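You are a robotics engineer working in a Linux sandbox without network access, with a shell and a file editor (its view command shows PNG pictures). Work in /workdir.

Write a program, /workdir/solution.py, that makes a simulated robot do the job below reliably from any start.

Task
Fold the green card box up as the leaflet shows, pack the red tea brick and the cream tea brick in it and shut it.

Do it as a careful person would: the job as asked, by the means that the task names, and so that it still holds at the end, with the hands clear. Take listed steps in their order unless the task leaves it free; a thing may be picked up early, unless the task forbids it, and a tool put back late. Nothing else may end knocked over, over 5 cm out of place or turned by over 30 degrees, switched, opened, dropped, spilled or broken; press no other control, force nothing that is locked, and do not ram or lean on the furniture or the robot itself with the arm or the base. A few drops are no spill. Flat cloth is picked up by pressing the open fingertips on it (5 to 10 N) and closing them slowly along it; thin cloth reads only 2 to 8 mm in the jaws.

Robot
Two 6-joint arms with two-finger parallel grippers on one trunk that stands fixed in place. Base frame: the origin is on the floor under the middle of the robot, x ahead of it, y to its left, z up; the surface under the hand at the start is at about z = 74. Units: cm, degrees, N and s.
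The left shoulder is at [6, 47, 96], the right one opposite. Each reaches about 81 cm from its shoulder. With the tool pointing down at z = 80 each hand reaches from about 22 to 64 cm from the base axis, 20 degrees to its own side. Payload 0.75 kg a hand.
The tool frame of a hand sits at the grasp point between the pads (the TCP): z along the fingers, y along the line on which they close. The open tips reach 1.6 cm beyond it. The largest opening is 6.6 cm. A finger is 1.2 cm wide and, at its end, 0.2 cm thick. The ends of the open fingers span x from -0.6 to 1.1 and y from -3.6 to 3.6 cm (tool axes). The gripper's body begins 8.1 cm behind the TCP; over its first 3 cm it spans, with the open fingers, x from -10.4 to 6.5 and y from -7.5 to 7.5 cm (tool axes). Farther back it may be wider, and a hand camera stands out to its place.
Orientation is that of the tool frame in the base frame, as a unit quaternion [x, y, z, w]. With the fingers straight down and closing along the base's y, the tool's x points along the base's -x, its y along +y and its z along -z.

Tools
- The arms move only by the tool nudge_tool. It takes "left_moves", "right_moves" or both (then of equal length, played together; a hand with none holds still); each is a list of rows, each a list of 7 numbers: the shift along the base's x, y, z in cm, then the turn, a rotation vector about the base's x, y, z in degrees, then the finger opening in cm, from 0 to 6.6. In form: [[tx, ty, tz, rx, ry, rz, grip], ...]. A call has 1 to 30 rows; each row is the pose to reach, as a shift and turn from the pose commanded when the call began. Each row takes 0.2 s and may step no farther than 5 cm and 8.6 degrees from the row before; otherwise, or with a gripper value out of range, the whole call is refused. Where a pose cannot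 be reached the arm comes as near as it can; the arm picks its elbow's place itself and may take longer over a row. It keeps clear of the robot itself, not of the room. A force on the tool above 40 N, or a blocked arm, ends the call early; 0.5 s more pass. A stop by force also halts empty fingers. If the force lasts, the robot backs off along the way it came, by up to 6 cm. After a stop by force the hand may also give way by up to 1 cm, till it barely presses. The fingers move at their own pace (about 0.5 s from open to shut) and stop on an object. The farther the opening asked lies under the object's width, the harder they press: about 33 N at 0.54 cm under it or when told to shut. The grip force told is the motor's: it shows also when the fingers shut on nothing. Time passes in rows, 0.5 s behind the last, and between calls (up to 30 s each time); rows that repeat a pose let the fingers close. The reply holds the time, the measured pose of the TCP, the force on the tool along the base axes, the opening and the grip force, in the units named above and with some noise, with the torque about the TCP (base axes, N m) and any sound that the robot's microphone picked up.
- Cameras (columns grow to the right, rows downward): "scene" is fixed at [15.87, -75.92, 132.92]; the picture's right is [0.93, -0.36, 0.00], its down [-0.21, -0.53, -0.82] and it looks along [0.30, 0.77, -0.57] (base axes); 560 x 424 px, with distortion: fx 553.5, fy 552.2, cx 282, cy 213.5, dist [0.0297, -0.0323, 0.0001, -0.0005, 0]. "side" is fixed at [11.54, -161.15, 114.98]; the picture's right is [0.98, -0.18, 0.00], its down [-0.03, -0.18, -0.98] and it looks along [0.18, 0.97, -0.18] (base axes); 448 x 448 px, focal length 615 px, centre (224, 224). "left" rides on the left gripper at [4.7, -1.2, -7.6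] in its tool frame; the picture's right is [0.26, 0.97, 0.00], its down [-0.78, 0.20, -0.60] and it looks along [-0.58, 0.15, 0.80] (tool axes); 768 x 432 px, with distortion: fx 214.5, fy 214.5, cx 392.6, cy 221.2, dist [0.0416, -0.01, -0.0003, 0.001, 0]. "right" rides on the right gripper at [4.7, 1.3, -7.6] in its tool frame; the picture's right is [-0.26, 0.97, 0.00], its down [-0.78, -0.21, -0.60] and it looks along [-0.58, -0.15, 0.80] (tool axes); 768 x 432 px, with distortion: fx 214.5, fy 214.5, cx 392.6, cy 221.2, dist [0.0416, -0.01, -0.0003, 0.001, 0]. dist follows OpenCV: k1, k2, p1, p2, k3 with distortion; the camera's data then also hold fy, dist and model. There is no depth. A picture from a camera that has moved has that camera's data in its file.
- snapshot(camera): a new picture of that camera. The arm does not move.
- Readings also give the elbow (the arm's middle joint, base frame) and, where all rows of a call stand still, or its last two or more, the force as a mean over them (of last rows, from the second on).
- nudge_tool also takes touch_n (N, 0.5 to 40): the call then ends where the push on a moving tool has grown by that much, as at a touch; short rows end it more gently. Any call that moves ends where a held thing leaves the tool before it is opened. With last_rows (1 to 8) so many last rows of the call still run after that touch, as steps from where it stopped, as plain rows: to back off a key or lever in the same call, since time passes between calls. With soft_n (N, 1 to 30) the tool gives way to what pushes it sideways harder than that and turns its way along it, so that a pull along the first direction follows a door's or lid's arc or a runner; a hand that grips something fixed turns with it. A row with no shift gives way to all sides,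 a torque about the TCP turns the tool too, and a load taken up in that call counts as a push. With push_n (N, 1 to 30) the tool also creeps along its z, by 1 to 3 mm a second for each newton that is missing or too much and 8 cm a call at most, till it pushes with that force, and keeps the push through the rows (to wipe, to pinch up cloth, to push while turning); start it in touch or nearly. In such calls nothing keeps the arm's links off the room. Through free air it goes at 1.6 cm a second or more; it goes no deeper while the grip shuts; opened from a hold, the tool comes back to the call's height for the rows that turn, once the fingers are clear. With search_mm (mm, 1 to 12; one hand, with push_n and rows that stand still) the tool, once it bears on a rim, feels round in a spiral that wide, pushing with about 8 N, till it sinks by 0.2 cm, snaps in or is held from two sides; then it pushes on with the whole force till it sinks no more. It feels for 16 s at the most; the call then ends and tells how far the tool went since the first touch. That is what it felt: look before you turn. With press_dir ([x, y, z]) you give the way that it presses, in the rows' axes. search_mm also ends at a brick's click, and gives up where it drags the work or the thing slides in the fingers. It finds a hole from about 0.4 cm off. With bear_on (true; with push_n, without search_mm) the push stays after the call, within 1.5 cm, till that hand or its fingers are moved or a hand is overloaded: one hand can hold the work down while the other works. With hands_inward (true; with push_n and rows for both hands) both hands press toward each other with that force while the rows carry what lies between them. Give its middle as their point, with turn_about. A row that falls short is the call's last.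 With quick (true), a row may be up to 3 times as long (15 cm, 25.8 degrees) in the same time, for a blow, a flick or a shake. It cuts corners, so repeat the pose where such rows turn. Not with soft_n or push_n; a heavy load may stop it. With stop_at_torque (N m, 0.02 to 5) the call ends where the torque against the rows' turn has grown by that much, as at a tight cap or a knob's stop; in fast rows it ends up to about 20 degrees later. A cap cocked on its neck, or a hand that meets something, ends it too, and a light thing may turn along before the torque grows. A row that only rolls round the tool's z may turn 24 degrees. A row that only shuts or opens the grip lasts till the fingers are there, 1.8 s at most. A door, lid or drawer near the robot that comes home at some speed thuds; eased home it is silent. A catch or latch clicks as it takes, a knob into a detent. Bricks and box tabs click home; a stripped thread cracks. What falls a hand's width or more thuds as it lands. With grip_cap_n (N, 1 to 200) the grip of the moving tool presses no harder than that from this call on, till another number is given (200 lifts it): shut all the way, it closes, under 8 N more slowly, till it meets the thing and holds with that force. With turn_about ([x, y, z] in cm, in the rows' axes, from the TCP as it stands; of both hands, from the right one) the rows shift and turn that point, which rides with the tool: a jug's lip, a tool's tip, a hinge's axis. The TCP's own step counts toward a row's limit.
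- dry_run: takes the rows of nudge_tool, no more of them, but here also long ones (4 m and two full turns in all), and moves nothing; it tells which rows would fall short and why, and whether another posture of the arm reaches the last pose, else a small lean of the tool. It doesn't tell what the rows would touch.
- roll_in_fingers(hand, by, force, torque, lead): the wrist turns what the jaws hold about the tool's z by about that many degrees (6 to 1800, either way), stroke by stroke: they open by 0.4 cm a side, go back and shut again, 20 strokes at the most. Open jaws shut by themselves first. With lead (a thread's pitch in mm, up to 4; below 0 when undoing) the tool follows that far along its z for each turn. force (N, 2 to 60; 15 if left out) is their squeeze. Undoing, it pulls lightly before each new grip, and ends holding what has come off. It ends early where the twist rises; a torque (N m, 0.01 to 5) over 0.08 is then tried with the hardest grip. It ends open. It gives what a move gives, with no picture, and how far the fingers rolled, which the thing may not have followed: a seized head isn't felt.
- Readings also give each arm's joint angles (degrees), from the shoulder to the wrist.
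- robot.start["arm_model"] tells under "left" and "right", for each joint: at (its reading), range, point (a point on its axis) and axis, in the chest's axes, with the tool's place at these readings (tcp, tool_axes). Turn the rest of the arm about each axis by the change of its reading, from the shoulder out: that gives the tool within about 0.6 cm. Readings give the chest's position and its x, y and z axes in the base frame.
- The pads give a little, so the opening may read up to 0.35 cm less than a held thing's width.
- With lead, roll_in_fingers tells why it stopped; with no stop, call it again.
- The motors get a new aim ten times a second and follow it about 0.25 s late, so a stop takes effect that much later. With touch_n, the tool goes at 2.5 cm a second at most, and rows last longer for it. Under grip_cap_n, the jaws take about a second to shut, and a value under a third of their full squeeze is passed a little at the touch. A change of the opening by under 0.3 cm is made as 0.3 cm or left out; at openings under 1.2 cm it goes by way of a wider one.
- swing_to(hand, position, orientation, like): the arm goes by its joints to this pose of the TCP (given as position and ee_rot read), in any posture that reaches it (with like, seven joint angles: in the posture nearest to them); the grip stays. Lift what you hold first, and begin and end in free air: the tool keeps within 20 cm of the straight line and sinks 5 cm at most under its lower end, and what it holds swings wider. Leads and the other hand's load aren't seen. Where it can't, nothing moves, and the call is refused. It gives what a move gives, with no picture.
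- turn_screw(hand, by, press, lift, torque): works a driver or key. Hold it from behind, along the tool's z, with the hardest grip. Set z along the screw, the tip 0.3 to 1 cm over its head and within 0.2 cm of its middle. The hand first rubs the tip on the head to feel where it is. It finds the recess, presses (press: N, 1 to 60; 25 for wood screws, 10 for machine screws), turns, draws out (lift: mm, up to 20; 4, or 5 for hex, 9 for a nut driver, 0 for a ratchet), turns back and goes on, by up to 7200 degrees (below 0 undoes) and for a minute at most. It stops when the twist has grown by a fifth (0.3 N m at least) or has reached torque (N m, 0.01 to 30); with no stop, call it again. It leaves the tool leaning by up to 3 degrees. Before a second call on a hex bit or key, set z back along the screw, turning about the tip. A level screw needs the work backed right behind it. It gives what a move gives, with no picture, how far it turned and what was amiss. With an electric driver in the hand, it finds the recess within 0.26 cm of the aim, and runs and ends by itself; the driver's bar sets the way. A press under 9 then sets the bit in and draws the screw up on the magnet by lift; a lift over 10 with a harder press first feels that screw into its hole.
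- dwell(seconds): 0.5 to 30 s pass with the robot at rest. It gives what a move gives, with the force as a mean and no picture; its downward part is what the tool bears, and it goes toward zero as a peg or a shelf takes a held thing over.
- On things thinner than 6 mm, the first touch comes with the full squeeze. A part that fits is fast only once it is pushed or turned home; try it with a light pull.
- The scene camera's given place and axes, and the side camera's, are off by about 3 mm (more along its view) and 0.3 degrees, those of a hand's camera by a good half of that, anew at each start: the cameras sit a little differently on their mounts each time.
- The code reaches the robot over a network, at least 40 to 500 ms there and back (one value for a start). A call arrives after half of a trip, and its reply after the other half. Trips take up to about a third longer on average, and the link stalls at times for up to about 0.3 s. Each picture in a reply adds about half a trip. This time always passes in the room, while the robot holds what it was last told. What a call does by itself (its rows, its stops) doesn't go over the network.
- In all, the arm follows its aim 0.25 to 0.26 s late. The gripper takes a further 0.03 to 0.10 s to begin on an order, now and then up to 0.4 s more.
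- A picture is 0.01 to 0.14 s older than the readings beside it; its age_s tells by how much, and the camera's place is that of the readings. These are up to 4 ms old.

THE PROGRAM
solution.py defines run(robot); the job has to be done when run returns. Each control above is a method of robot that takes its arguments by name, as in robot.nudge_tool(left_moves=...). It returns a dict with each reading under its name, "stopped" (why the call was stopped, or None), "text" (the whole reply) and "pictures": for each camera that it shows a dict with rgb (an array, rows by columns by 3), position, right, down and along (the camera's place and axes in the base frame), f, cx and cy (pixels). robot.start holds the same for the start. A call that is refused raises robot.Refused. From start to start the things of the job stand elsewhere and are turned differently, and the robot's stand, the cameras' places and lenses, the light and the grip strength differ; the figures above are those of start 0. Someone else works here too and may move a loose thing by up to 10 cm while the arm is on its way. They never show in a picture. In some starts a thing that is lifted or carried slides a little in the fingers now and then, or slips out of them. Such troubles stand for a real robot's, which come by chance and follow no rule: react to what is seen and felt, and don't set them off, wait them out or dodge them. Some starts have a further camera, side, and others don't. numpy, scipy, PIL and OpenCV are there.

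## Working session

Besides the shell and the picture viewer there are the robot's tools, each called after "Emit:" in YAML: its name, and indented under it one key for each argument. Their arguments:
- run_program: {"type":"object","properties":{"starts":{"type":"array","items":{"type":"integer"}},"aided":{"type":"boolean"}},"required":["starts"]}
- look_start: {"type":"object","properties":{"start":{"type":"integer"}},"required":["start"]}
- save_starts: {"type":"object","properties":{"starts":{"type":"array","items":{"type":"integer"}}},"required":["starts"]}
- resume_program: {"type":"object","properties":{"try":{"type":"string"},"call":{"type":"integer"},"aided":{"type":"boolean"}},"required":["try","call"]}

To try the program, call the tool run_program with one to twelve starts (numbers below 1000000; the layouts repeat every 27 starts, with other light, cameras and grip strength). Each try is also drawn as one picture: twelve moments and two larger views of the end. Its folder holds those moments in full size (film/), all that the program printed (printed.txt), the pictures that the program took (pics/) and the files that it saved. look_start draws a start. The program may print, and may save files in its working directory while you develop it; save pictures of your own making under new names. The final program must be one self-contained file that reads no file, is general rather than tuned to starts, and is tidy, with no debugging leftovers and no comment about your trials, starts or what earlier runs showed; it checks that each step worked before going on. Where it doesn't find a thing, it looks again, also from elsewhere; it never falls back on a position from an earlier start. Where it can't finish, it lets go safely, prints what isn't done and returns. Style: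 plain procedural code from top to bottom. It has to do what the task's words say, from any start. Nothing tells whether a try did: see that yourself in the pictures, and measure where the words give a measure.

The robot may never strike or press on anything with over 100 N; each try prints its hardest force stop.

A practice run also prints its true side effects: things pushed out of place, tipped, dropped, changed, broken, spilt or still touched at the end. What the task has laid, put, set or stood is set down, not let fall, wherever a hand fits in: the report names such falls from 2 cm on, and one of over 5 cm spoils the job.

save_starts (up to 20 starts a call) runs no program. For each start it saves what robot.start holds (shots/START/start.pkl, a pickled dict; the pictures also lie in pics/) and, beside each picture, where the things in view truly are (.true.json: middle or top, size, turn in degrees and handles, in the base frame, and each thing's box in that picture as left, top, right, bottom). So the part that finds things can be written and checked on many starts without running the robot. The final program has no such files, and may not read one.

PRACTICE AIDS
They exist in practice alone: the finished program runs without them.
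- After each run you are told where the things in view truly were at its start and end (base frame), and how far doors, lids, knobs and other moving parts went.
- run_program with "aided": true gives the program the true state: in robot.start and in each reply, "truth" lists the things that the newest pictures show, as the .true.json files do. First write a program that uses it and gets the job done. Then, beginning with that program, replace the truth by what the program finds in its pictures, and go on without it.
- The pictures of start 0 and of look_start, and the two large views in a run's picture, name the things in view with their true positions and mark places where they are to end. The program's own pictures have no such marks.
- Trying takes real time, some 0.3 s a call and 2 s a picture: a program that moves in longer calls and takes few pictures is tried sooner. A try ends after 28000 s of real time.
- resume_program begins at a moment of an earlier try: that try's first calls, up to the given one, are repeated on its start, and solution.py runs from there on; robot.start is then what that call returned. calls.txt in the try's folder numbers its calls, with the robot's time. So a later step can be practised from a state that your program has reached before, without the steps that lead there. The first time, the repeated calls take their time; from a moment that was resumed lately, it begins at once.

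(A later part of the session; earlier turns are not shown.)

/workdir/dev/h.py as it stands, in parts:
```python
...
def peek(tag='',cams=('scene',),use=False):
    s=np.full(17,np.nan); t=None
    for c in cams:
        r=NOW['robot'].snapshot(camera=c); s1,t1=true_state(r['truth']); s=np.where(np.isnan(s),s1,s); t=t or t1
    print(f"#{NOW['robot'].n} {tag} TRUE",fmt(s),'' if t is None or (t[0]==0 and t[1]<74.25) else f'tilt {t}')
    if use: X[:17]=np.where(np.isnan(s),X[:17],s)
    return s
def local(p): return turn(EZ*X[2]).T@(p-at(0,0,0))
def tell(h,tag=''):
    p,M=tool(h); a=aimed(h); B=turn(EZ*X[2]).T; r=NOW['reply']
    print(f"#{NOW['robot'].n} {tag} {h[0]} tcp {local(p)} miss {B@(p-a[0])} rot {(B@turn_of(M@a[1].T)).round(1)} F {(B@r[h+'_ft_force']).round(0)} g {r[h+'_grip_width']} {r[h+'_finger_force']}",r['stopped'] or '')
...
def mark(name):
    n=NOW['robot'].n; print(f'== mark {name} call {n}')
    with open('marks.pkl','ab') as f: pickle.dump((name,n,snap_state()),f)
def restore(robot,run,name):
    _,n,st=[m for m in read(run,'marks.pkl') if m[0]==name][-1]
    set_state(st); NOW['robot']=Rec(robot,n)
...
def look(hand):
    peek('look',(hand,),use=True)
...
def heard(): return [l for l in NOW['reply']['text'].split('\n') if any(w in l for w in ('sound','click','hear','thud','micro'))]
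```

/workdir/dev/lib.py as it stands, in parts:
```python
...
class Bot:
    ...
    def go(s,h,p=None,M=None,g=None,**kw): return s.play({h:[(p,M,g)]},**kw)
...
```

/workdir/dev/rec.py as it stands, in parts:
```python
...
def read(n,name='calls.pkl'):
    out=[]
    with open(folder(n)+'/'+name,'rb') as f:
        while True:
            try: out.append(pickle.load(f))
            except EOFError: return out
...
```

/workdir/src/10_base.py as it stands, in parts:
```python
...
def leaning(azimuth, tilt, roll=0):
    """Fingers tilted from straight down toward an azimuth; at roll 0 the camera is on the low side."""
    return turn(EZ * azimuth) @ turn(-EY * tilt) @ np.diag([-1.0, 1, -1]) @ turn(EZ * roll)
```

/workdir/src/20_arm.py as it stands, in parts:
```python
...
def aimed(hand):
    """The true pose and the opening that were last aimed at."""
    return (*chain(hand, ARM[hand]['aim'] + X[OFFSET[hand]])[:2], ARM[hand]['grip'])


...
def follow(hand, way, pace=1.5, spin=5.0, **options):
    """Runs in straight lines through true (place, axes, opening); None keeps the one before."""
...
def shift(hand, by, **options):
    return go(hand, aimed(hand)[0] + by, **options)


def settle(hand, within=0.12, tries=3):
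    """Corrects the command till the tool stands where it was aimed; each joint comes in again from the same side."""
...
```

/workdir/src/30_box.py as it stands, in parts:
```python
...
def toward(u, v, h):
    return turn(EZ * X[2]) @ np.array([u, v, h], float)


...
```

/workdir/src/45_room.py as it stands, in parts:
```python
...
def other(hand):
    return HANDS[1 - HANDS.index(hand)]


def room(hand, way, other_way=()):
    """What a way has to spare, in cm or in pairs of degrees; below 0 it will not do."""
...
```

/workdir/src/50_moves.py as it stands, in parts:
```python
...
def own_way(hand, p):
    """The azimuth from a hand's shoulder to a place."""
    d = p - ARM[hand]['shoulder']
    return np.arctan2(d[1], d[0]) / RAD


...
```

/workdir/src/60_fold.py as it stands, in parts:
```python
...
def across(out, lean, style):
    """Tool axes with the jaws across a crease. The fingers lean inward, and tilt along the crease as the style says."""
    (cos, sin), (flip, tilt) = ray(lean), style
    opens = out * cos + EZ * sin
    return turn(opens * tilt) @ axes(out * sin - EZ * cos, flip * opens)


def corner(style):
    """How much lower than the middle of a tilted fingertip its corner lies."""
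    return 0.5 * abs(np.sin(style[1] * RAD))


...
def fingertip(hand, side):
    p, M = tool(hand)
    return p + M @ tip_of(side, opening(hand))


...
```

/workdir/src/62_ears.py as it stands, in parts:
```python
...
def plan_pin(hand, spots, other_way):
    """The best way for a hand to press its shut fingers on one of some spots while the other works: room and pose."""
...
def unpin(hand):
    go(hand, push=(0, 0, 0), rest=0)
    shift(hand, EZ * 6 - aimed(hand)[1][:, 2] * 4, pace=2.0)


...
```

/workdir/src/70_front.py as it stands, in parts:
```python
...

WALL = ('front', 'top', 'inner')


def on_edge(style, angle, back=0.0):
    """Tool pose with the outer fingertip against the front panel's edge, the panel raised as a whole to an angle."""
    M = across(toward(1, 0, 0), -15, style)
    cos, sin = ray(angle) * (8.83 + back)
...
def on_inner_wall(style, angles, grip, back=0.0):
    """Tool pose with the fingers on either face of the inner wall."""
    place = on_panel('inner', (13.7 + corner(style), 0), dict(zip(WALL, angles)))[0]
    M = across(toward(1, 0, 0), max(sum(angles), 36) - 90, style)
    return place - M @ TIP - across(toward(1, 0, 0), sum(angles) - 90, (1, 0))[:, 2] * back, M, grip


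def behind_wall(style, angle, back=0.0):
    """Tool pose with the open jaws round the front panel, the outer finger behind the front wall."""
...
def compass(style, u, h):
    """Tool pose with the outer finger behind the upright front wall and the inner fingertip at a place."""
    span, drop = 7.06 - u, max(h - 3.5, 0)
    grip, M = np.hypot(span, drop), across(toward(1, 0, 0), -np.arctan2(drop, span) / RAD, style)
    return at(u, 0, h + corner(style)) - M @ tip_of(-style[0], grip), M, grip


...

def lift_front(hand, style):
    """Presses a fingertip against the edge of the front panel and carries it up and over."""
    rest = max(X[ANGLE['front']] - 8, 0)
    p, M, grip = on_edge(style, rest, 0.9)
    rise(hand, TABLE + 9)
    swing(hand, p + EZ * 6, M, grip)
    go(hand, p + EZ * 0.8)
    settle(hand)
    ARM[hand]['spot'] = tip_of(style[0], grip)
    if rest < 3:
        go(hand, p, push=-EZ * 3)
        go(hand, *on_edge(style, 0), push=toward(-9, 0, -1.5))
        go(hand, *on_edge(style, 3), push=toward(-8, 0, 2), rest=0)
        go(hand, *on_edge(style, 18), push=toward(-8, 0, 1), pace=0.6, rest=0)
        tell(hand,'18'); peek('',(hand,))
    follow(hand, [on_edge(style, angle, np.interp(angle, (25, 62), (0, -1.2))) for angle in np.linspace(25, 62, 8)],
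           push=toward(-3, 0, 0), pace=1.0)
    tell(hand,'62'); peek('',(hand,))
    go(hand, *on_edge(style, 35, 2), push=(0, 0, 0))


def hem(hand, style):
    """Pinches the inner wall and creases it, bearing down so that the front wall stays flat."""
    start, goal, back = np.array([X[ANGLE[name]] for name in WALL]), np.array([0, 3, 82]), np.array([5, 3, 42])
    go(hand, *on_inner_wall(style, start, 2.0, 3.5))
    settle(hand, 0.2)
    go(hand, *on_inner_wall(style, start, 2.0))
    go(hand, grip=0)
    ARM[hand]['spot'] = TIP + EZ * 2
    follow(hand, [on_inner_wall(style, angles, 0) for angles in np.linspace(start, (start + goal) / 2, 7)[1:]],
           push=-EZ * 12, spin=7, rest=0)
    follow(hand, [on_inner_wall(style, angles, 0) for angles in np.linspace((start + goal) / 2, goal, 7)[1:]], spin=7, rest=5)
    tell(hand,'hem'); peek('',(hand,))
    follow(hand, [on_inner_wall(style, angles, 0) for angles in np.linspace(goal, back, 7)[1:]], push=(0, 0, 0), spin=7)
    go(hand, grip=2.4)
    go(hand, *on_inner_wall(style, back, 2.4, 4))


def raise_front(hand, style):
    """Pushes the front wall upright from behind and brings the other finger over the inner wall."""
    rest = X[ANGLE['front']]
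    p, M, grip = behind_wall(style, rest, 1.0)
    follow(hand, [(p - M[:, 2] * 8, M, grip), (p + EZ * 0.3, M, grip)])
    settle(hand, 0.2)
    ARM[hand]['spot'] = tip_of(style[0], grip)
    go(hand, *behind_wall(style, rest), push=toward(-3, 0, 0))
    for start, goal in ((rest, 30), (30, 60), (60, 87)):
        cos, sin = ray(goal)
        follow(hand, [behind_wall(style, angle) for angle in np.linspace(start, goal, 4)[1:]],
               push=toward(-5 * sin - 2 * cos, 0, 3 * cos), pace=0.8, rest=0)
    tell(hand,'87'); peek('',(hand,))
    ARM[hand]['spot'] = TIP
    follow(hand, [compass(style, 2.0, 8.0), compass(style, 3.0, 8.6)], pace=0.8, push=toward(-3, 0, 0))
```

Emit:
resume_program:
  try: "runs/047_start20"
  call: 328
  aided: true

```text
start 20: the program ran to its end; ended at 606 s after 23 calls; force stops 3, the hardest at 43 N; side effects: brick box front is still touched; brick box inner is still touched; picture: runs/048_start20/film.png
truly, at the start (base frame, cm): green card box middle [40.9, 8.6, 74.1], turned 14.0 degrees; tea brick middle [40.4, -22.4, 74.8], turned -54.0 degrees; green card box inside top [40.9, 8.8, 74.3], turned 14.0 degrees; tea brick middle [54.5, -25.3, 74.8], turned -113.0 degrees; green card box inner wall middle [44.2, -4.7, 74.1], turned to 0.0 degrees (shut 90.0, open 0.0); green card box left side middle [31.5, 6.4, 74.1], turned to 0.0 degrees (shut 90.0, open 0.0); green card box left front ear middle [33.7, -2.5, 74.1], turned to -0.0 degrees (shut 90.0, open 0.0); green card box wall top middle [43.6, -2.4, 74.1], turned to -0.0 degrees (shut 90.0, open 0.0); green card box left back ear middle [29.4, 15.0, 74.1], turned to 0.0 degrees (shut 90.0, open 0.0); green card box front wall middle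 [43.1, -0.1, 74.1], turned to -0.0 degrees (shut 90.0, open 0.0); green card box back wall middle [38.8, 17.4, 74.1], turned to -0.0 degrees (shut 90.0, open 0.0); green card box left lid wing middle [28.3, 23.8, 74.1], turned to 0.0 degrees (shut 90.0, open 0.0); green card box right front ear middle [52.5, 2.1, 74.1], turned to -0.0 degrees (shut 90.0, open 0.0); green card box lid middle [36.8, 25.6, 74.1], turned to 0.0 degrees (shut 90.0, open 0.0); green card box right side middle [50.4, 10.9, 74.1], turned to 0.0 degrees (shut 90.0, open 0.0); green card box right back ear middle [48.3, 19.6, 74.1], turned to 0.0 degrees (shut 90.0, open 0.0)
truly, at the end (base frame, cm): green card box middle [44.0, 8.8, 74.2], turned 37.0 degrees; tea brick middle [40.4, -22.4, 74.8], turned -54.0 degrees; green card box inside top [43.9, 8.9, 74.3], turned 37.0 degrees; tea brick middle [54.5, -25.3, 74.8], turned -113.0 degrees; green card box inner wall middle [47.3, 4.5, 77.5], turned to 98.8 degrees (shut 90.0, open 0.0); green card box wall top middle [48.3, 3.1, 78.5], turned to 37.8 degrees (shut 90.0, open 0.0); green card box front wall middle [48.3, 3.1, 76.2], turned to 84.5 degrees (shut 90.0, open 0.0); green card box left front ear middle [43.8, 0.4, 76.3], turned to 88.9 degrees (shut 90.0, open 0.0); green card box left side middle [37.8, 4.1, 76.2], turned to 87.1 degrees (shut 90.0, open 0.0); green card box right side middle [50.2, 13.4, 76.2], turned to 87.1 degrees (shut 90.0, open 0.0); green card box left back ear middle [35.4, 11.1, 76.3], turned to 78.2 degrees (shut 90.0, open 0.0); green card box right back ear middle [44.1, 17.7, 76.3], turned to 77.4 degrees (shut 90.0, open 0.0); green card box back wall middle [38.6, 16.0, 74.2], turned to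 -0.0 degrees (shut 90.0, open 0.0); green card box lid middle [33.6, 22.7, 74.2], turned to 0.0 degrees (shut 90.0, open 0.0); green card box right lid wing middle [40.4, 28.2, 74.2], turned to 0.1 degrees (shut 90.0, open 0.0); green card box left lid wing middle [26.4, 17.7, 74.2], turned to 0.1 degrees (shut 90.0, open 0.0)
truly, parts that move: green card box inner wall turns from 90 (shut) to 0 (open) degrees: 0 at the start, 0 to 123.5 on the way, 98.8 at the end; green card box left side turns from 90 (shut) to 0 (open) degrees: 0 at the start, 0 to 87.7 on the way, 87.1 at the end; green card box left front ear turns from 90 (shut) to 0 (open) degrees: -0 at the start, -0 to 90 on the way, 88.9 at the end; green card box wall top turns from 90 (shut) to 0 (open) degrees: -0 at the start, -0 to 63.3 on the way, 37.8 at the end; green card box left back ear turns from 90 (shut) to 0 (open) degrees: 0 at the start, 0 to 78.4 on the way, 78.2 at the end; green card box front wall turns from 90 (shut) to 0 (open) degrees: -0 at the start, -0 to 90.7 on the way, 84.5 at the end; green card box back wall turns from 90 (shut) to 0 (open) degrees: -0 at the start, -0.6 to 0.3 on the way, -0 at the end; green card box left lid wing turns from 90 (shut) to 0 (open) degrees: 0 at the start, 0 to 0.1 on the way, 0.1 at the end
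#329  TRUE (41.52,11.38,-54.2) front=91 top=55 inner=122 s+=87 be+=78 s-=87 be-=78 
#330 light r tcp [ 6.77 -0.14  3.6 ] miss [0.07 0.14 0.07] rot [ 0.2  0.1 -0.6] F [ 1. -1.  5.] g 0.82 21.9 
#331  TRUE (41.50,11.42,-54.4) front=91 top=58 inner=121 s+=87 be+=78 s-=87 be-=78 tilt (1, 74.2)
(np.float64(-0.792514687284035), 4, 36, 0)
#335 !! ended early: stopped in row 5 (left hand): the force on the tool passed its limit at 40 N (the readings are from after the stop) (hand on the other arm); the commanded pose is now the measured one []
#336 6 l tcp [6.45 4.75 8.54] miss [0.62 0.91 2.39] rot [-0.7 -3.   2.2] F [-9.  2. 29.] g 0.0 0.1 
[]#337  TRUE (43.50,9.72,-54.4) front=90 top=61 inner=118 s+=88 be+=78 s-=88 be-=78 
#338 14 l tcp [6.31 4.73 8.41] miss [0.48 0.88 2.34] rot [-1.1 -2.9  2.7] F [-6.  1. 32.] g 0.0 0.0 
[]#339  TRUE (43.50,9.72,-54.4) front=90 top=62 inner=118 s+=88 be+=78 s-=88 be-=78 
#340 !! ended early: stopped in row 3 (left hand): the force on the tool passed its limit at 41 N (the readings are from after the stop) (hand on the other arm); the commanded pose is now the measured one []
#340 22 l tcp [6.24 4.65 8.3 ] miss [0. 0. 0.] rot [0. 0. 0.] F [-1.  0.  2.] g 0.0 0.1 stopped in row 3 (left hand): the force on the tool passed its limit at 41 N (the readings are from after the stop) (hand on the other arm); the commanded pose is now the measured one
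[]#341  TRUE (43.50,9.68,-54.4) front=91 top=62 inner=117 s+=88 be+=78 s-=88 be-=78 
#342 !! ended early: stopped in row 5 (left hand): the force on the tool passed its limit at 43 N (the readings are from after the stop) (hand on the other arm); the commanded pose is now the measured one []
#342 30 l tcp [5.9  4.45 7.45] miss [0. 0. 0.] rot [0. 0. 0.] F [ 2. -0.  1.] g 0.0 0.1 stopped in row 5 (left hand): the force on the tool passed its limit at 43 N (the readings are from after the stop) (hand on the other arm); the commanded pose is now the measured one
[]#343  TRUE (43.54,9.46,-53.4) front=91 top=63 inner=116 s+=88 be+=78 s-=88 fe-=90 be-=78 
== mark pressed call 343
#344 squeeze r tcp [9.37 0.46 3.02] miss [ 2.67  0.74 -0.5 ] rot [-0.  -4.2  1.2] F [-1.  3. -1.] g 0.86 32.8 
[]#345  TRUE (43.54,9.48,-53.2) front=91 top=62 inner=117 s+=88 be+=78 s-=88 fe-=90 be-=78 
#348  TRUE (43.54,9.50,-53.1) front=91 top=62 inner=118 s+=88 be+=78 s-=88 fe-=90 be-=78 
#351 open TRUE (44.02,8.80,-53.0) front=84 top=38 inner=99 s+=87 be+=77 s-=87 fe-=89 be-=78 
== mark front call 351
```

```bash
cd /workdir && ls runs/048_start20/film; python3 -c "
import cv2,glob
im=cv2.imread('runs/048_start20/film.png'); print(im.shape)"
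```

```text
00_567s.png
01_567s.png
02_597s.png
03_597s.png
04_597s.png
05_597s.png
06_606s.png
07_606s.png
08_606s.png
09_606s.png
10_606s.png
11_606s.png
(1000, 1280, 3)
```

View /workdir/runs/048_start20/film.png

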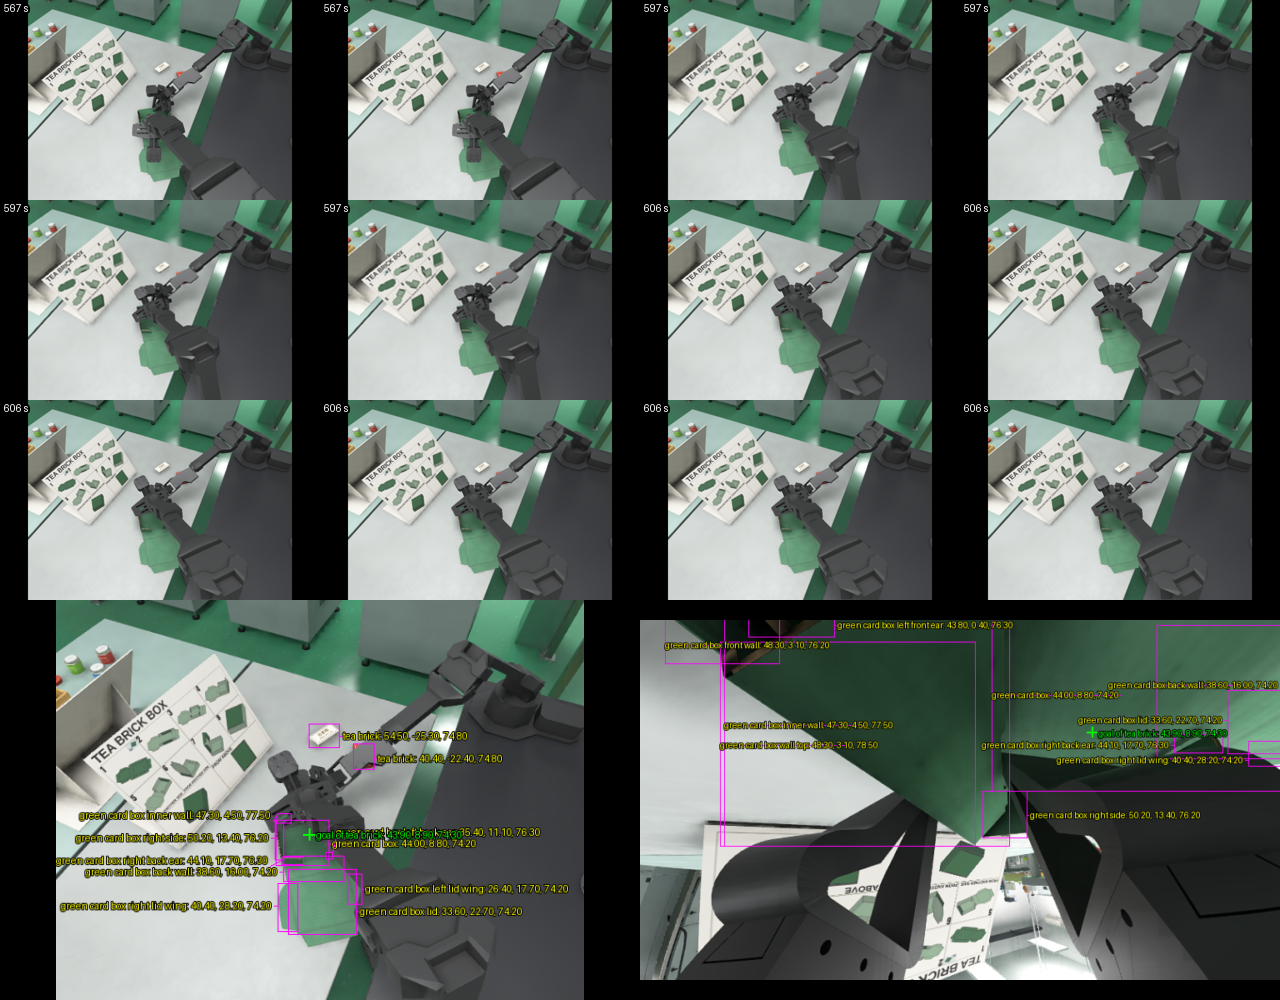

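```bash
cd /workdir
cat > solution.py <<'EOF'
import sys; sys.path.insert(0,'/workdir/dev')
from h import *
def clamp(style,h,grip,lean=0):
    M=across(toward(1,0,0),lean,style)
    return at(6.58,0,h+corner(style))-M@TIP,M,grip
def rolling(style, curl):
    inner, radius = np.interp(curl, (75, 120, 160, 180), (30, 55, 75, 90)), np.interp(curl, (90, 160), (2.3, 3.5))
    u, h = np.array([6.92, 4.24]) + ray(90 + curl - inner) * 0.68 + ray(90 + curl) * radius + ray(curl) * CARD / 2
    return compass(style, u, h)
def run(robot):
    restore(robot,45,282); hand=h='right'; style=(-1,32)
    last=(20,55,30)
    for a,F,d in (((3,52,5),8,110),((0,56,14),13,138),((0,58,36),13,140),((0,58,58),13,140)):
        c,s=ray(d)
        follow(hand, [on_inner_wall(style, b, 0) for b in np.linspace(last, a, 6)[1:]], push=toward(-c*F,0,-s*F), spin=6, rest=1); last=a
        tell(h,f'{a}'); peek('',(h,))
    back=np.array([8,46,30])
    follow(hand, [on_inner_wall(style, angles, 0) for angles in np.linspace(last, back, 7)[1:]], push=(0, 0, 0), spin=7)
    go(hand, grip=2.4)
    go(hand, *on_inner_wall(style, back, 2.4, 4)); look(h); mark('hemmed')
    if X[ANGLE['inner']]<15: return
    way=[behind_wall(style,a) for a in (9,50,88)]+[rolling(style,75)]
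    unpin('left'); pin('left',plan_pin('left',[(-1.5,4),(-3,4)],way)[1],18)
    raise_front(h,style); tell(h,'over'); peek('',(h,)); mark('up')
    follow(h,[compass(style,4.4,6.4)],pace=0.4); tell(h,'over'); peek('',(h,))
    last=75
    for a,F in ((95,(-1,-6)),(115,(0,-8)),(135,(0,-8)),(150,(0,-8)),(162,(0,-7)),(175,(0,-6))):
        follow(h,[rolling(style,b) for b in np.linspace(last,a,4)[1:]],push=toward(F[0],0,F[1]),pace=0.4); last=a
        tell(h,f'{a}'); print('   ',local(fingertip(h,-style[0])),heard(),end=' '); peek('',(h,))
        if a==95: unpin('left'); shift('left',toward(-8,0,3)); mark('free')
    mark('rolled')
    go(h,grip=0,push=(0,0,-5),rest=3); tell(h,'squeeze'); print(heard()); peek('',(h,))
    go(h,grip=3.5);  peek('open',(h,'scene'),use=True); mark('front')
EOF
```

```text
(no output)
```

Emit:
resume_program:
  try: "runs/045_start20"
  call: 282
  aided: true

```text
start 20: the program ran to its end; ended at 573 s after 48 calls; force stops 0; side effects: brick box front is still touched; brick box inner is still touched; picture: runs/049_start20/film.png
truly, at the start (base frame, cm): green card box middle [40.9, 8.6, 74.1], turned 14.0 degrees; tea brick middle [40.4, -22.4, 74.8], turned -54.0 degrees; green card box inside top [40.9, 8.8, 74.3], turned 14.0 degrees; tea brick middle [54.5, -25.3, 74.8], turned -113.0 degrees; green card box inner wall middle [44.2, -4.7, 74.1], turned to 0.0 degrees (shut 90.0, open 0.0); green card box left side middle [31.5, 6.4, 74.1], turned to 0.0 degrees (shut 90.0, open 0.0); green card box left front ear middle [33.7, -2.5, 74.1], turned to -0.0 degrees (shut 90.0, open 0.0); green card box wall top middle [43.6, -2.4, 74.1], turned to -0.0 degrees (shut 90.0, open 0.0); green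 card box left back ear middle [29.4, 15.0, 74.1], turned to 0.0 degrees (shut 90.0, open 0.0); green card box front wall middle [43.1, -0.1, 74.1], turned to -0.0 degrees (shut 90.0, open 0.0); green card box back wall middle [38.8, 17.4, 74.1], turned to -0.0 degrees (shut 90.0, open 0.0); green card box left lid wing middle [28.3, 23.8, 74.1], turned to 0.0 degrees (shut 90.0, open 0.0); green card box right front ear middle [52.5, 2.1, 74.1], turned to -0.0 degrees (shut 90.0, open 0.0); green card box lid middle [36.8, 25.6, 74.1], turned to 0.0 degrees (shut 90.0, open 0.0); green card box right side middle [50.4, 10.9, 74.1], turned to 0.0 degrees (shut 90.0, open 0.0); green card box right back ear middle [48.3, 19.6, 74.1], turned to 0.0 degrees (shut 90.0, open 0.0)
truly, at the end (base frame, cm): green card box middle [42.4, 10.1, 74.2], turned 36.0 degrees; tea brick middle [40.4, -22.4, 74.8], turned -54.0 degrees; green card box inside top [42.3, 10.2, 74.3], turned 36.0 degrees; tea brick middle [54.5, -25.3, 74.8], turned -113.0 degrees; green card box inner wall middle [45.5, 5.9, 77.3], turned to 71.5 degrees (shut 90.0, open 0.0); green card box front wall middle [46.6, 4.3, 76.2], turned to 84.2 degrees (shut 90.0, open 0.0); green card box wall top middle [46.6, 4.4, 78.4], turned to 63.9 degrees (shut 90.0, open 0.0); green card box left front ear middle [42.2, 1.7, 76.3], turned to 89.0 degrees (shut 90.0, open 0.0); green card box right front ear middle [50.5, 7.8, 76.3], turned to 89.0 degrees (shut 90.0, open 0.0); green card box left side middle [36.2, 5.5, 76.2], turned to 87.8 degrees (shut 90.0, open 0.0); green card box right side middle [48.7, 14.6, 76.2], turned to 87.8 degrees (shut 90.0, open 0.0); green card box left back ear middle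 [33.9, 12.6, 76.3], turned to 78.2 degrees (shut 90.0, open 0.0); green card box right back ear middle [42.7, 19.0, 76.3], turned to 77.4 degrees (shut 90.0, open 0.0); green card box back wall middle [37.2, 17.3, 74.2], turned to 0.0 degrees (shut 90.0, open 0.0); green card box lid middle [32.2, 24.2, 74.1], turned to -0.0 degrees (shut 90.0, open 0.0); green card box right lid wing middle [39.1, 29.5, 74.2], turned to 0.1 degrees (shut 90.0, open 0.0)
truly, parts that move: green card box inner wall turns from 90 (shut) to 0 (open) degrees: 0 at the start, 0 to 108.6 on the way, 71.5 at the end; green card box left side turns from 90 (shut) to 0 (open) degrees: 0 at the start, 0 to 90.4 on the way, 87.8 at the end; green card box left front ear turns from 90 (shut) to 0 (open) degrees: -0 at the start, -0 to 100 on the way, 89 at the end; green card box wall top turns from 90 (shut) to 0 (open) degrees: -0 at the start, -0 to 98 on the way, 63.9 at the end; green card box left back ear turns from 90 (shut) to 0 (open) degrees: 0 at the start, 0 to 78.5 on the way, 78.2 at the end; green card box front wall turns from 90 (shut) to 0 (open) degrees: -0 at the start, -0.1 to 92.2 on the way, 84.2 at the end; green card box back wall turns from 90 (shut) to 0 (open) degrees: -0 at the start, -0.2 to -0 on the way, 0 at the end; green card box left lid wing turns from 90 (shut) to 0 (open) degrees: 0 at the start, 0 to 0.1 on the way, 0.1 at the end
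0 top=44 inner=18 s+=72 fe+=72 be+=78 fe-=79 be-=78 
== mark hemmed call 294
#304 87 r tcp [ 5.44 -0.64  6.37] miss [ 0.25 -0.02 -0.08] rot [ 0.1 -0.1  0. ] F [ 6. -5.  0.] g 6.59 1.0 
#305  TRUE (42.02,10.92,-54.8) front=82 top=42 inner=18 s+=72 fe+=91 be+=78 s-=77 fe-=87 be-=78 
#306 over r tcp [ 6.12 -0.81  7.27] miss [-0.21 -0.18 -0.08] rot [ 0.7 -0.5  0.4] F [3. 1. 2.] g 6.59 0.7 
#307  TRUE (41.96,10.96,-55.1) front=91 top=38 inner=17 s+=73 fe+=102 be+=78 s-=77 fe-=98 be-=78 
== mark up call 307
#308 over r tcp [ 6.87 -0.76  6.35] miss [-0.08 -0.13  0.01] rot [ 0.3 -0.   0.1] F [ 5. -6.  4.] g 3.98 0.1 
#309  TRUE (41.90,11.00,-55.7) front=89 top=37 inner=17 s+=74 fe+=97 be+=78 s-=77 fe-=94 be-=78 
#310 95 r tcp [ 5.94 -0.77  6.09] miss [-0.12 -0.15  0.22] rot [-0.2  0.3  0. ] F [ 3. -6.  9.] g 3.43 1.3 
    [ 3.77 -0.15  5.09] [] #311  TRUE (41.90,11.00,-55.7) front=92 top=43 inner=37 s+=78 fe+=106 be+=78 s-=79 fe-=100 be-=78 
== mark free call 314
#315 115 r tcp [ 5.39 -0.76  5.73] miss [-0.04 -0.14  0.29] rot [-0.3  0.3 -0.1] F [ 4. -8. 13.] g 3.35 0.1 
    [ 3.7  -0.15  4.08] [] #316  TRUE (41.90,11.08,-55.5) front=91 top=59 inner=41 s+=85 fe+=106 be+=78 s-=84 fe-=99 be-=78 
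#317 135 r tcp [ 5.67 -1.13  3.56] miss [ 0.14 -0.5  -0.74] rot [-1.1  0.1 -0.1] F [-2.  2.  6.] g 3.16 0.7 
    [ 4.09 -0.53  1.89] [] #318  TRUE (41.82,10.86,-56.0) front=90 top=97 inner=42 s+=90 fe+=93 be+=78 s-=90 fe-=93 be-=78 
#319 150 r tcp [ 5.95 -1.24  2.53] miss [ 0.18 -0.61 -0.94] rot [-1.4 -0.4  0.2] F [ 2. -1.  7.] g 2.57 2.0 
    [ 4.67 -0.66  0.85] [] #320  TRUE (41.80,10.70,-55.7) front=90 top=98 inner=55 s+=90 fe+=90 be+=78 s-=90 fe-=90 be-=78 
#322 162 r tcp [ 6.42 -1.23  1.85] miss [ 0.38 -0.61 -1.08] rot [-1.5 -0.  -0.4] F [-1. -0.  4.] g 2.03 0.6 
    [ 5.41 -0.65  0.17] [] #323  TRUE (41.92,10.62,-55.1) front=88 top=78 inner=86 s+=88 fe+=89 be+=78 s-=88 fe-=89 be-=78 
#324 175 r tcp [ 6.52 -1.15  1.86] miss [ 0.09 -0.52 -0.85] rot [-1.3 -0.2 -0.3] F [-1.  3.  2.] g 1.4 10.9 
    [ 5.83 -0.56  0.18] [] #325  TRUE (41.88,10.74,-54.6) front=89 top=72 inner=101 s+=88 fe+=90 be+=78 s-=88 fe-=90 be-=78 
== mark rolled call 325
#326 squeeze r tcp [ 6.56 -1.03  1.92] miss [ 0.13 -0.4  -0.79] rot [-1.  -0.4 -0.2] F [ 1. -0.  0.] g 0.86 15.1 
[]
#327  TRUE (41.82,10.96,-54.3) front=90 top=72 inner=109 s+=88 fe+=90 be+=77 s-=88 fe-=90 be-=78 
#330 open TRUE (42.44,10.10,-54.0) front=84 top=64 inner=72 s+=88 fe+=89 be+=77 s-=88 fe-=89 be-=78 
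== mark front call 330
```

```bash
cd /workdir && head -12 runs/049_start20/printed.txt | cut -c1-170
```

```text
#283 (3, 52, 5) r tcp [13.45 -1.1   4.04] miss [ 0.09 -0.48 -0.27] rot [-0.4  0.1  0.1] F [-2. -5. 11.] g 0.2 32.9 
#284  TRUE (41.88,10.91,-55.3) top=50 inner=9 s+=72 fe+=72 be+=78 fe-=79 be-=78 
#285 (0, 56, 14) r tcp [13.01 -1.    4.2 ] miss [ 0.26 -0.37 -0.19] rot [-0.8  0.5 -0.2] F [-8. -5.  9.] g 0.23 32.7 
#286  TRUE (41.93,10.93,-55.1) top=52 inner=14 s+=72 fe+=72 be+=78 fe-=79 be-=78 
#287 (0, 58, 36) r tcp [11.51 -0.81  4.61] miss [ 0.4  -0.18 -0.02] rot [-0.7  0.7 -1. ] F [-7. -5. 12.] g 0.23 33.1 
#288  TRUE (42.02,10.90,-54.7) top=71 inner=18 s+=72 fe+=72 be+=78 s-=78 fe-=79 be-=78 
#289 (0, 58, 58) r tcp [10.   -0.74  4.27] miss [ 0.34 -0.11  0.03] rot [-0.3  0.7 -0.6] F [-6. -6. 11.] g 0.2 32.9 
#290  TRUE (42.08,10.92,-54.5) top=73 inner=40 s+=72 fe+=72 be+=78 s-=78 fe-=79 be-=78 
#294 look TRUE (42.09,10.89,-54.5) front=10 top=44 inner=18 s+=72 fe+=72 be+=78 fe-=79 be-=78 
== mark hemmed call 294
#304 87 r tcp [ 5.44 -0.64  6.37] miss [ 0.25 -0.02 -0.08] rot [ 0.1 -0.1  0. ] F [ 6. -5.  0.] g 6.59 1.0 
#305  TRUE (42.02,10.92,-54.8) front=82 top=42 inner=18 s+=72 fe+=91 be+=78 s-=77 fe-=87 be-=78 
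```

```bash
cd /workdir && cat > solution.py <<'EOF'
import sys; sys.path.insert(0,'/workdir/dev')
from h import *
def clamp(style,h,grip,lean=0):
    M=across(toward(1,0,0),lean,style)
    return at(6.58,0,h+corner(style))-M@TIP,M,grip
def run(robot):
    restore(robot,49,326); hand=h='right'; style=(-1,32)
    peek('',(h,),use=True)
    M=leaning(own_way('left',at(0,3,0)),25); p=at(-3,3.5,4)
    print(room('left',[(p,M)],[aimed(h)]))
    go('left',p+EZ*5,M,6.6); go('left',p); peek('',('left',))
    go(h,*clamp(style,1.5,1.6),push=(0,0,0)); tell(h); peek('',('left',h))
    go(h,grip=0,rest=5); tell(h); print(heard()); peek('',('left',h))
    go(h,push=(0,0,-15),rest=3); tell(h); print(heard()); peek('',('left',h))
    go(h,*clamp(style,1.5,0,-8),push=(0,0,-15),rest=3); tell(h); print(heard()); peek('',('left',h))
    go(h,*clamp(style,1.5,0,12),push=(0,0,-15),rest=3); tell(h); print(heard()); peek('',('left',h))
    go(h,*clamp(style,1.5,0,0),push=(0,0,0))
    go(h,grip=3.5);  peek('open',(h,'left'),use=True); mark('front')
EOF
```

```text
(no output)
```

Emit:
resume_program:
  try: "runs/049_start20"
  call: 326
  aided: true

```text
start 20: the program ran to its end; ended at 600 s after 24 calls; force stops 0; side effects: brick box right side is still touched; brick box right back ear is still touched; picture: runs/050_start20/film.png
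truly, at the start (base frame, cm): green card box middle [40.9, 8.6, 74.1], turned 14.0 degrees; tea brick middle [40.4, -22.4, 74.8], turned -54.0 degrees; green card box inside top [40.9, 8.8, 74.3], turned 14.0 degrees; tea brick middle [54.5, -25.3, 74.8], turned -113.0 degrees; green card box inner wall middle [44.2, -4.7, 74.1], turned to 0.0 degrees (shut 90.0, open 0.0); green card box left side middle [31.5, 6.4, 74.1], turned to 0.0 degrees (shut 90.0, open 0.0); green card box left front ear middle [33.7, -2.5, 74.1], turned to -0.0 degrees (shut 90.0, open 0.0); green card box wall top middle [43.6, -2.4, 74.1], turned to -0.0 degrees (shut 90.0, open 0.0); green card box left back ear middle [29.4, 15.0, 74.1], turned to 0.0 degrees (shut 90.0, open 0.0); green card box front wall middle [43.1, -0.1, 74.1], turned to -0.0 degrees (shut 90.0, open 0.0); green card box back wall middle [38.8, 17.4, 74.1], turned to -0.0 degrees (shut 90.0, open 0.0); green card box left lid wing middle [28.3, 23.8, 74.1], turned to 0.0 degrees (shut 90.0, open 0.0); green card box right front ear middle [52.5, 2.1, 74.1], turned to -0.0 degrees (shut 90.0, open 0.0); green card box lid middle [36.8, 25.6, 74.1], turned to 0.0 degrees (shut 90.0, open 0.0); green card box right side middle [50.4, 10.9, 74.1], turned to 0.0 degrees (shut 90.0, open 0.0); green card box right back ear middle [48.3, 19.6, 74.1], turned to 0.0 degrees (shut 90.0, open 0.0)
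truly, at the end (base frame, cm): green card box middle [41.9, 11.1, 74.2], turned 35.0 degrees; tea brick middle [40.4, -22.4, 74.8], turned -54.0 degrees; green card box inside top [41.8, 11.2, 74.3], turned 35.0 degrees; tea brick middle [54.5, -25.3, 74.8], turned -113.0 degrees; green card box inner wall middle [45.5, 6.0, 76.4], turned to 100.1 degrees (shut 90.0, open 0.0); green card box front wall middle [45.9, 5.4, 76.2], turned to 89.4 degrees (shut 90.0, open 0.0); green card box wall top middle [45.7, 5.7, 78.3], turned to 78.6 degrees (shut 90.0, open 0.0); green card box left front ear middle [41.5, 2.7, 76.3], turned to 89.5 degrees (shut 90.0, open 0.0); green card box right back ear middle [42.2, 20.1, 76.2], turned to 74.3 degrees (shut 90.0, open 0.0); green card box right side middle [48.2, 15.5, 76.2], turned to 88.5 degrees (shut 90.0, open 0.0); green card box right front ear middle [49.9, 8.7, 76.3], turned to 89.5 degrees (shut 90.0, open 0.0); green card box back wall middle [36.7, 18.4, 74.2], turned to 0.0 degrees (shut 90.0, open 0.0); green card box left back ear middle [33.4, 13.7, 76.2], turned to 78.2 degrees (shut 90.0, open 0.0); green card box left side middle [35.6, 6.6, 76.2], turned to 88.6 degrees (shut 90.0, open 0.0); green card box lid middle [31.8, 25.3, 74.2], turned to -0.0 degrees (shut 90.0, open 0.0); green card box right lid wing middle [38.8, 30.5, 74.2], turned to 0.1 degrees (shut 90.0, open 0.0)
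truly, parts that move: green card box inner wall turns from 90 (shut) to 0 (open) degrees: 0 at the start, 0 to 108.6 on the way, 100.1 at the end; green card box left side turns from 90 (shut) to 0 (open) degrees: 0 at the start, 0 to 90.4 on the way, 88.6 at the end; green card box left front ear turns from 90 (shut) to 0 (open) degrees: -0 at the start, -0 to 100 on the way, 89.5 at the end; green card box wall top turns from 90 (shut) to 0 (open) degrees: -0 at the start, -0 to 98 on the way, 78.6 at the end; green card box left back ear turns from 90 (shut) to 0 (open) degrees: 0 at the start, 0 to 78.5 on the way, 78.2 at the end; green card box front wall turns from 90 (shut) to 0 (open) degrees: -0 at the start, -0.1 to 92.2 on the way, 89.4 at the end; green card box back wall turns from 90 (shut) to 0 (open) degrees: -0 at the start, -0.3 to 0.1 on the way, 0 at the end; green card box left lid wing turns from 90 (shut) to 0 (open) degrees: 0 at the start, 0 to 0.1 on the way, 0.1 at the end
#327  TRUE (41.82,10.96,-54.3) front=90 top=72 inner=109 s+=88 fe+=90 be+=77 s-=88 fe-=90 be-=78 
-1.5434581684145137
#331  TRUE (41.86,10.94,-54.5) front=90 top=72 inner=108 s+=88 fe+=90 be+=77 s-=88 fe-=90 be-=78 
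#332  r tcp [ 6.75 -0.8   3.04] miss [ 0.17 -0.18 -0.39] rot [-0.6 -0.  -0.5] F [-2.  6. -3.] g 1.56 0.0 
#334  TRUE (41.90,10.94,-54.5) front=90 top=70 inner=108 s+=88 fe+=90 be+=77 s-=88 fe-=90 be-=78 
#335  r tcp [ 6.75 -0.84  3.07] miss [ 0.17 -0.22 -0.36] rot [-0.6 -0.  -0.5] F [-3.  8. -0.] g 0.82 33.1 
[]
#337  TRUE (41.86,10.98,-54.4) front=90 top=72 inner=108 s+=88 fe+=90 be+=76 s-=88 fe-=90 be-=78 
#338  r tcp [ 6.81 -0.86  3.05] miss [ 0.23 -0.23 -0.38] rot [-0.4 -0.1 -0.4] F [ 1. -1. 15.] g 0.82 33.0 
[]
#340  TRUE (41.84,11.00,-54.5) front=90 top=72 inner=108 s+=88 fe+=90 be+=76 s-=88 fe-=90 be-=78 
#341  r tcp [ 6.92 -0.87  3.01] miss [ 0.11 -0.24 -0.4 ] rot [-0.3 -1.5  1.1] F [-2.  7. 10.] g 0.94 33.5 
[]
#343  TRUE (41.84,11.00,-54.5) front=90 top=72 inner=108 s+=88 fe+=90 be+=75 s-=88 fe-=90 be-=78 
#344  r tcp [ 6.64 -0.74  2.86] miss [ 0.4  -0.11 -0.53] rot [-0.4  2.7 -3.2] F [ 5. -8. 16.] g 1.01 33.2 
['heard: click, click']
#346  TRUE (41.90,11.04,-54.5) front=91 top=80 inner=100 s+=88 fe+=90 be+=75 s-=89 fe-=90 be-=78 
#350 open TRUE (41.90,11.06,-54.5) front=89 top=79 inner=100 s+=88 fe+=90 be+=74 s-=89 fe-=90 be-=78 
== mark front call 350
```

```bash
cd /workdir && python3 dev/show.py 50 left -s 2 -c 2 -r 230,120,540,330
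```

```text
[331, 333, 336, 339, 342, 345, 350]
```

View /workdir/v.png

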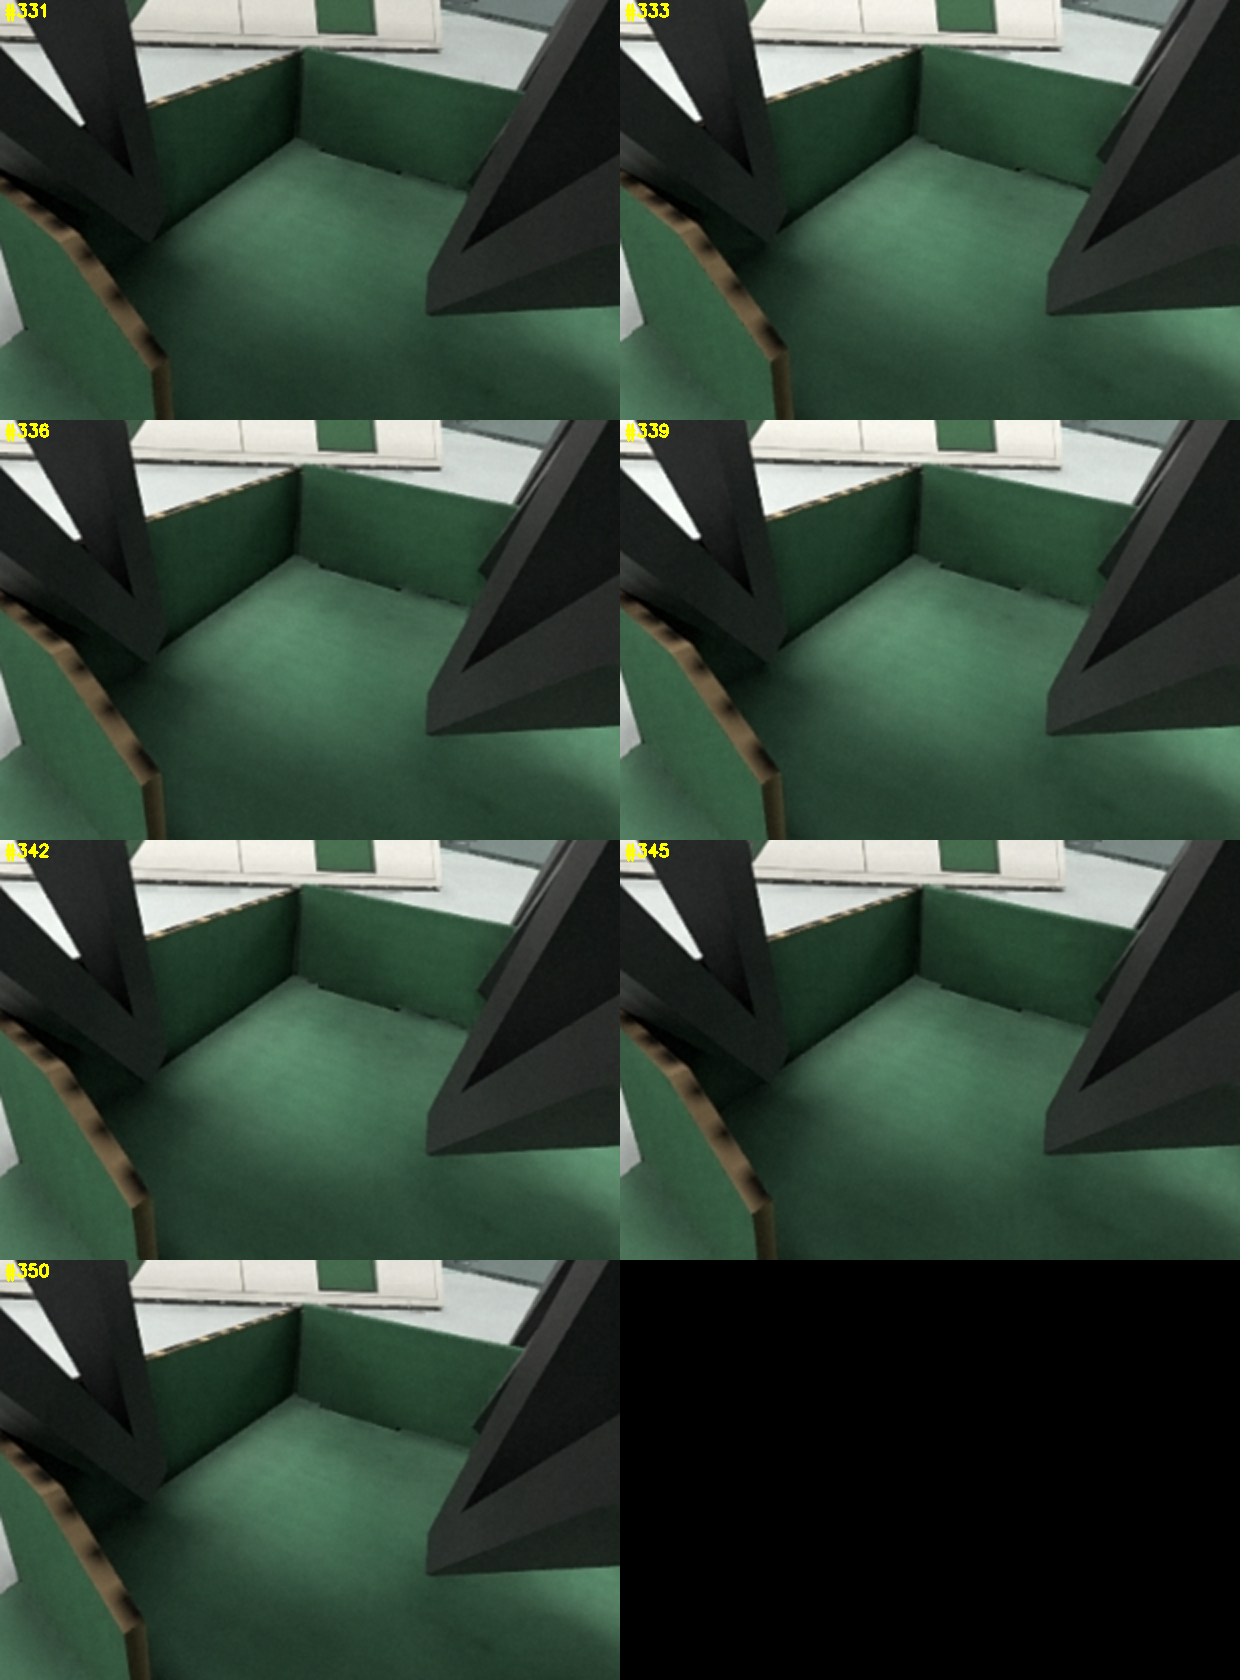

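```bash
cd /workdir
python3 - <<'EOF'
s=open('/workdir/src/70_front.py').read()
i=s.index('def rolling'); j=s.index('def lift_front')
s=s[:i]+'''def rolling(style, curl):
    """The same with the inner fingertip on the inner wall, which is curled over by an angle."""
    inner = np.interp(curl, (65, 90, 140, 160, 180), (21, 38, 45, 80, 105))
    radius = np.interp(curl, (110, 160), (1.8, 3.0))
    u, h = np.array([6.92, 4.24]) + ray(90 + curl - inner) * 0.68 + ray(90 + curl) * radius + ray(curl) * CARD / 2
    return compass(style, u, h)


def clamping(style, grip, lean=0.0, height=1.6):
    """Tool pose with the fingers on either side of the double wall."""
    M = across(toward(1, 0, 0), lean, style)
    return at(6.58, 0, height + corner(style)) - M @ TIP, M, grip


'''+s[j:]
i=s.index('def hem'); j=s.index('def raise_front')
s=s[:i]+'''def hem(hand, style):
    """Pinches the inner wall and works both creases of the wall's top; the way it pushes picks the one that gives."""
    angles = np.array([X[ANGLE[name]] for name in WALL])
    go(hand, *on_inner_wall(style, angles, 2.0, 3.5))
    settle(hand, 0.2)
    go(hand, *on_inner_wall(style, angles, 2.0))
    go(hand, grip=0)
    ARM[hand]['spot'] = TIP + EZ * 2
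    for goal, (u, h) in HEM:
        follow(hand, [on_inner_wall(style, step, 0) for step in np.linspace(angles, goal, 6)[1:]],
               push=toward(u, 0, h), spin=6)
        angles = goal
        peek(str(goal),(hand,))
    go(hand, grip=2.4)
    go(hand, *on_inner_wall(style, angles, 2.4, 4))


'''+s[j:]
s=s.replace("WALL = ('front', 'top', 'inner')\n","""WALL = ('front', 'top', 'inner')
# the three angles to go through while creasing the top of the wall, each with its push along u and h
HEM = (((55, 8, 7), (-3, -7)), ((55, 14, 12), (-9, -12)), ((52, 30, 11), (-10, -11)), ((42, 54, 11), (-8, -8)),
       ((22, 36, 4), (0, -5)), ((0, 38, 14), (9, -11)), ((0, 38, 42), (9, -11)), ((0, 42, 30), (-9, -8)),
       ((0, 88, 32), (-9, -8)), ((8, 47, 21), (0, 0)))
""")
s+='''

def roll(hand, style):
    """Curls the inner wall over the ears with one fingertip."""
    follow(hand, [compass(style, 5.0, 6.3)], pace=0.4)
    curl = 65
    for goal, (u, h) in ((95, (-1, -9)), (115, (0, -11)), (135, (0, -7)), (150, (0, -5)), (172, (0, -4))):
        follow(hand, [rolling(style, step) for step in np.linspace(curl, goal, 4)[1:]], push=toward(u, 0, h), pace=0.4)
        curl = goal
        tell(hand,f'{goal}'); print('   ',local(fingertip(hand,-style[0])),heard(),end=' '); peek('',(hand,))
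        if goal == 95:
            unpin(other(hand))
            shift(other(hand), toward(-8, 0, 3))


def latch(hand, style):
    """Squeezes the double wall and rocks it till the tabs click into their slots."""
    for attempt in range(4):
        go(hand, *clamping(style, 1.7), push=-EZ * 3)
        go(hand, grip=0, rest=3)
        for lean in (-8, 12):
            clicked = 'click' in NOW['reply']['text']
            go(hand, *clamping(style, 0, lean), push=-EZ * 15, rest=3)
            tell(hand,f'rock {lean}'); print(heard(),end=''); peek('',(hand,))
        go(hand, *clamping(style, 0), push=(0, 0, 0))
        if clicked or peek('',(hand,))[ANGLE['top']]>77:
            return
'''
open('/workdir/src/70_front.py','w').write(s)
EOF
cat > solution.py <<'EOF'
import sys; sys.path.insert(0,'/workdir/dev')
from h import *
def run(robot):
    restore(robot,45,268); hand=h='right'; style=(-1,32)
    hem(h,style); look(h); mark('hemmed')
    way=[behind_wall(style,a) for a in (9,50,88)]+[rolling(style,75)]
    unpin('left'); pin('left',plan_pin('left',[(-1.5,4),(-3,4)],way)[1],18)
    raise_front(h,style); mark('up')
    roll(h,style); mark('rolled')
    latch(h,style)
    go(h,grip=3.5); go(h,*clamping(style,3.5,0,8));  peek('open',(h,'scene'),use=True); mark('front')
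EOF
grep -n "" runs/045_start20/calls.txt | sed -n '264,274p'; python3 -c "
import sys; sys.path.insert(0,'dev')
from rec import *
print([m[0] for m in read(45,'marks.pkl')][:12])"
```

```text
264:264 481.5 s nudge_tool
265:265 481.8 s snapshot
266:266 482.9 s nudge_tool
267:267 484.9 s nudge_tool
268:268 487.8 s nudge_tool
269:269 489.5 s nudge_tool
270:270 490.7 s nudge_tool
271:271 493.3 s nudge_tool
272:272 494.9 s nudge_tool
273:273 496.3 s nudge_tool
274:274 499.1 s nudge_tool
[266, 267, 268, 269, 270, 271, 272, 273, 'pinched', 274, 276, 278]
```

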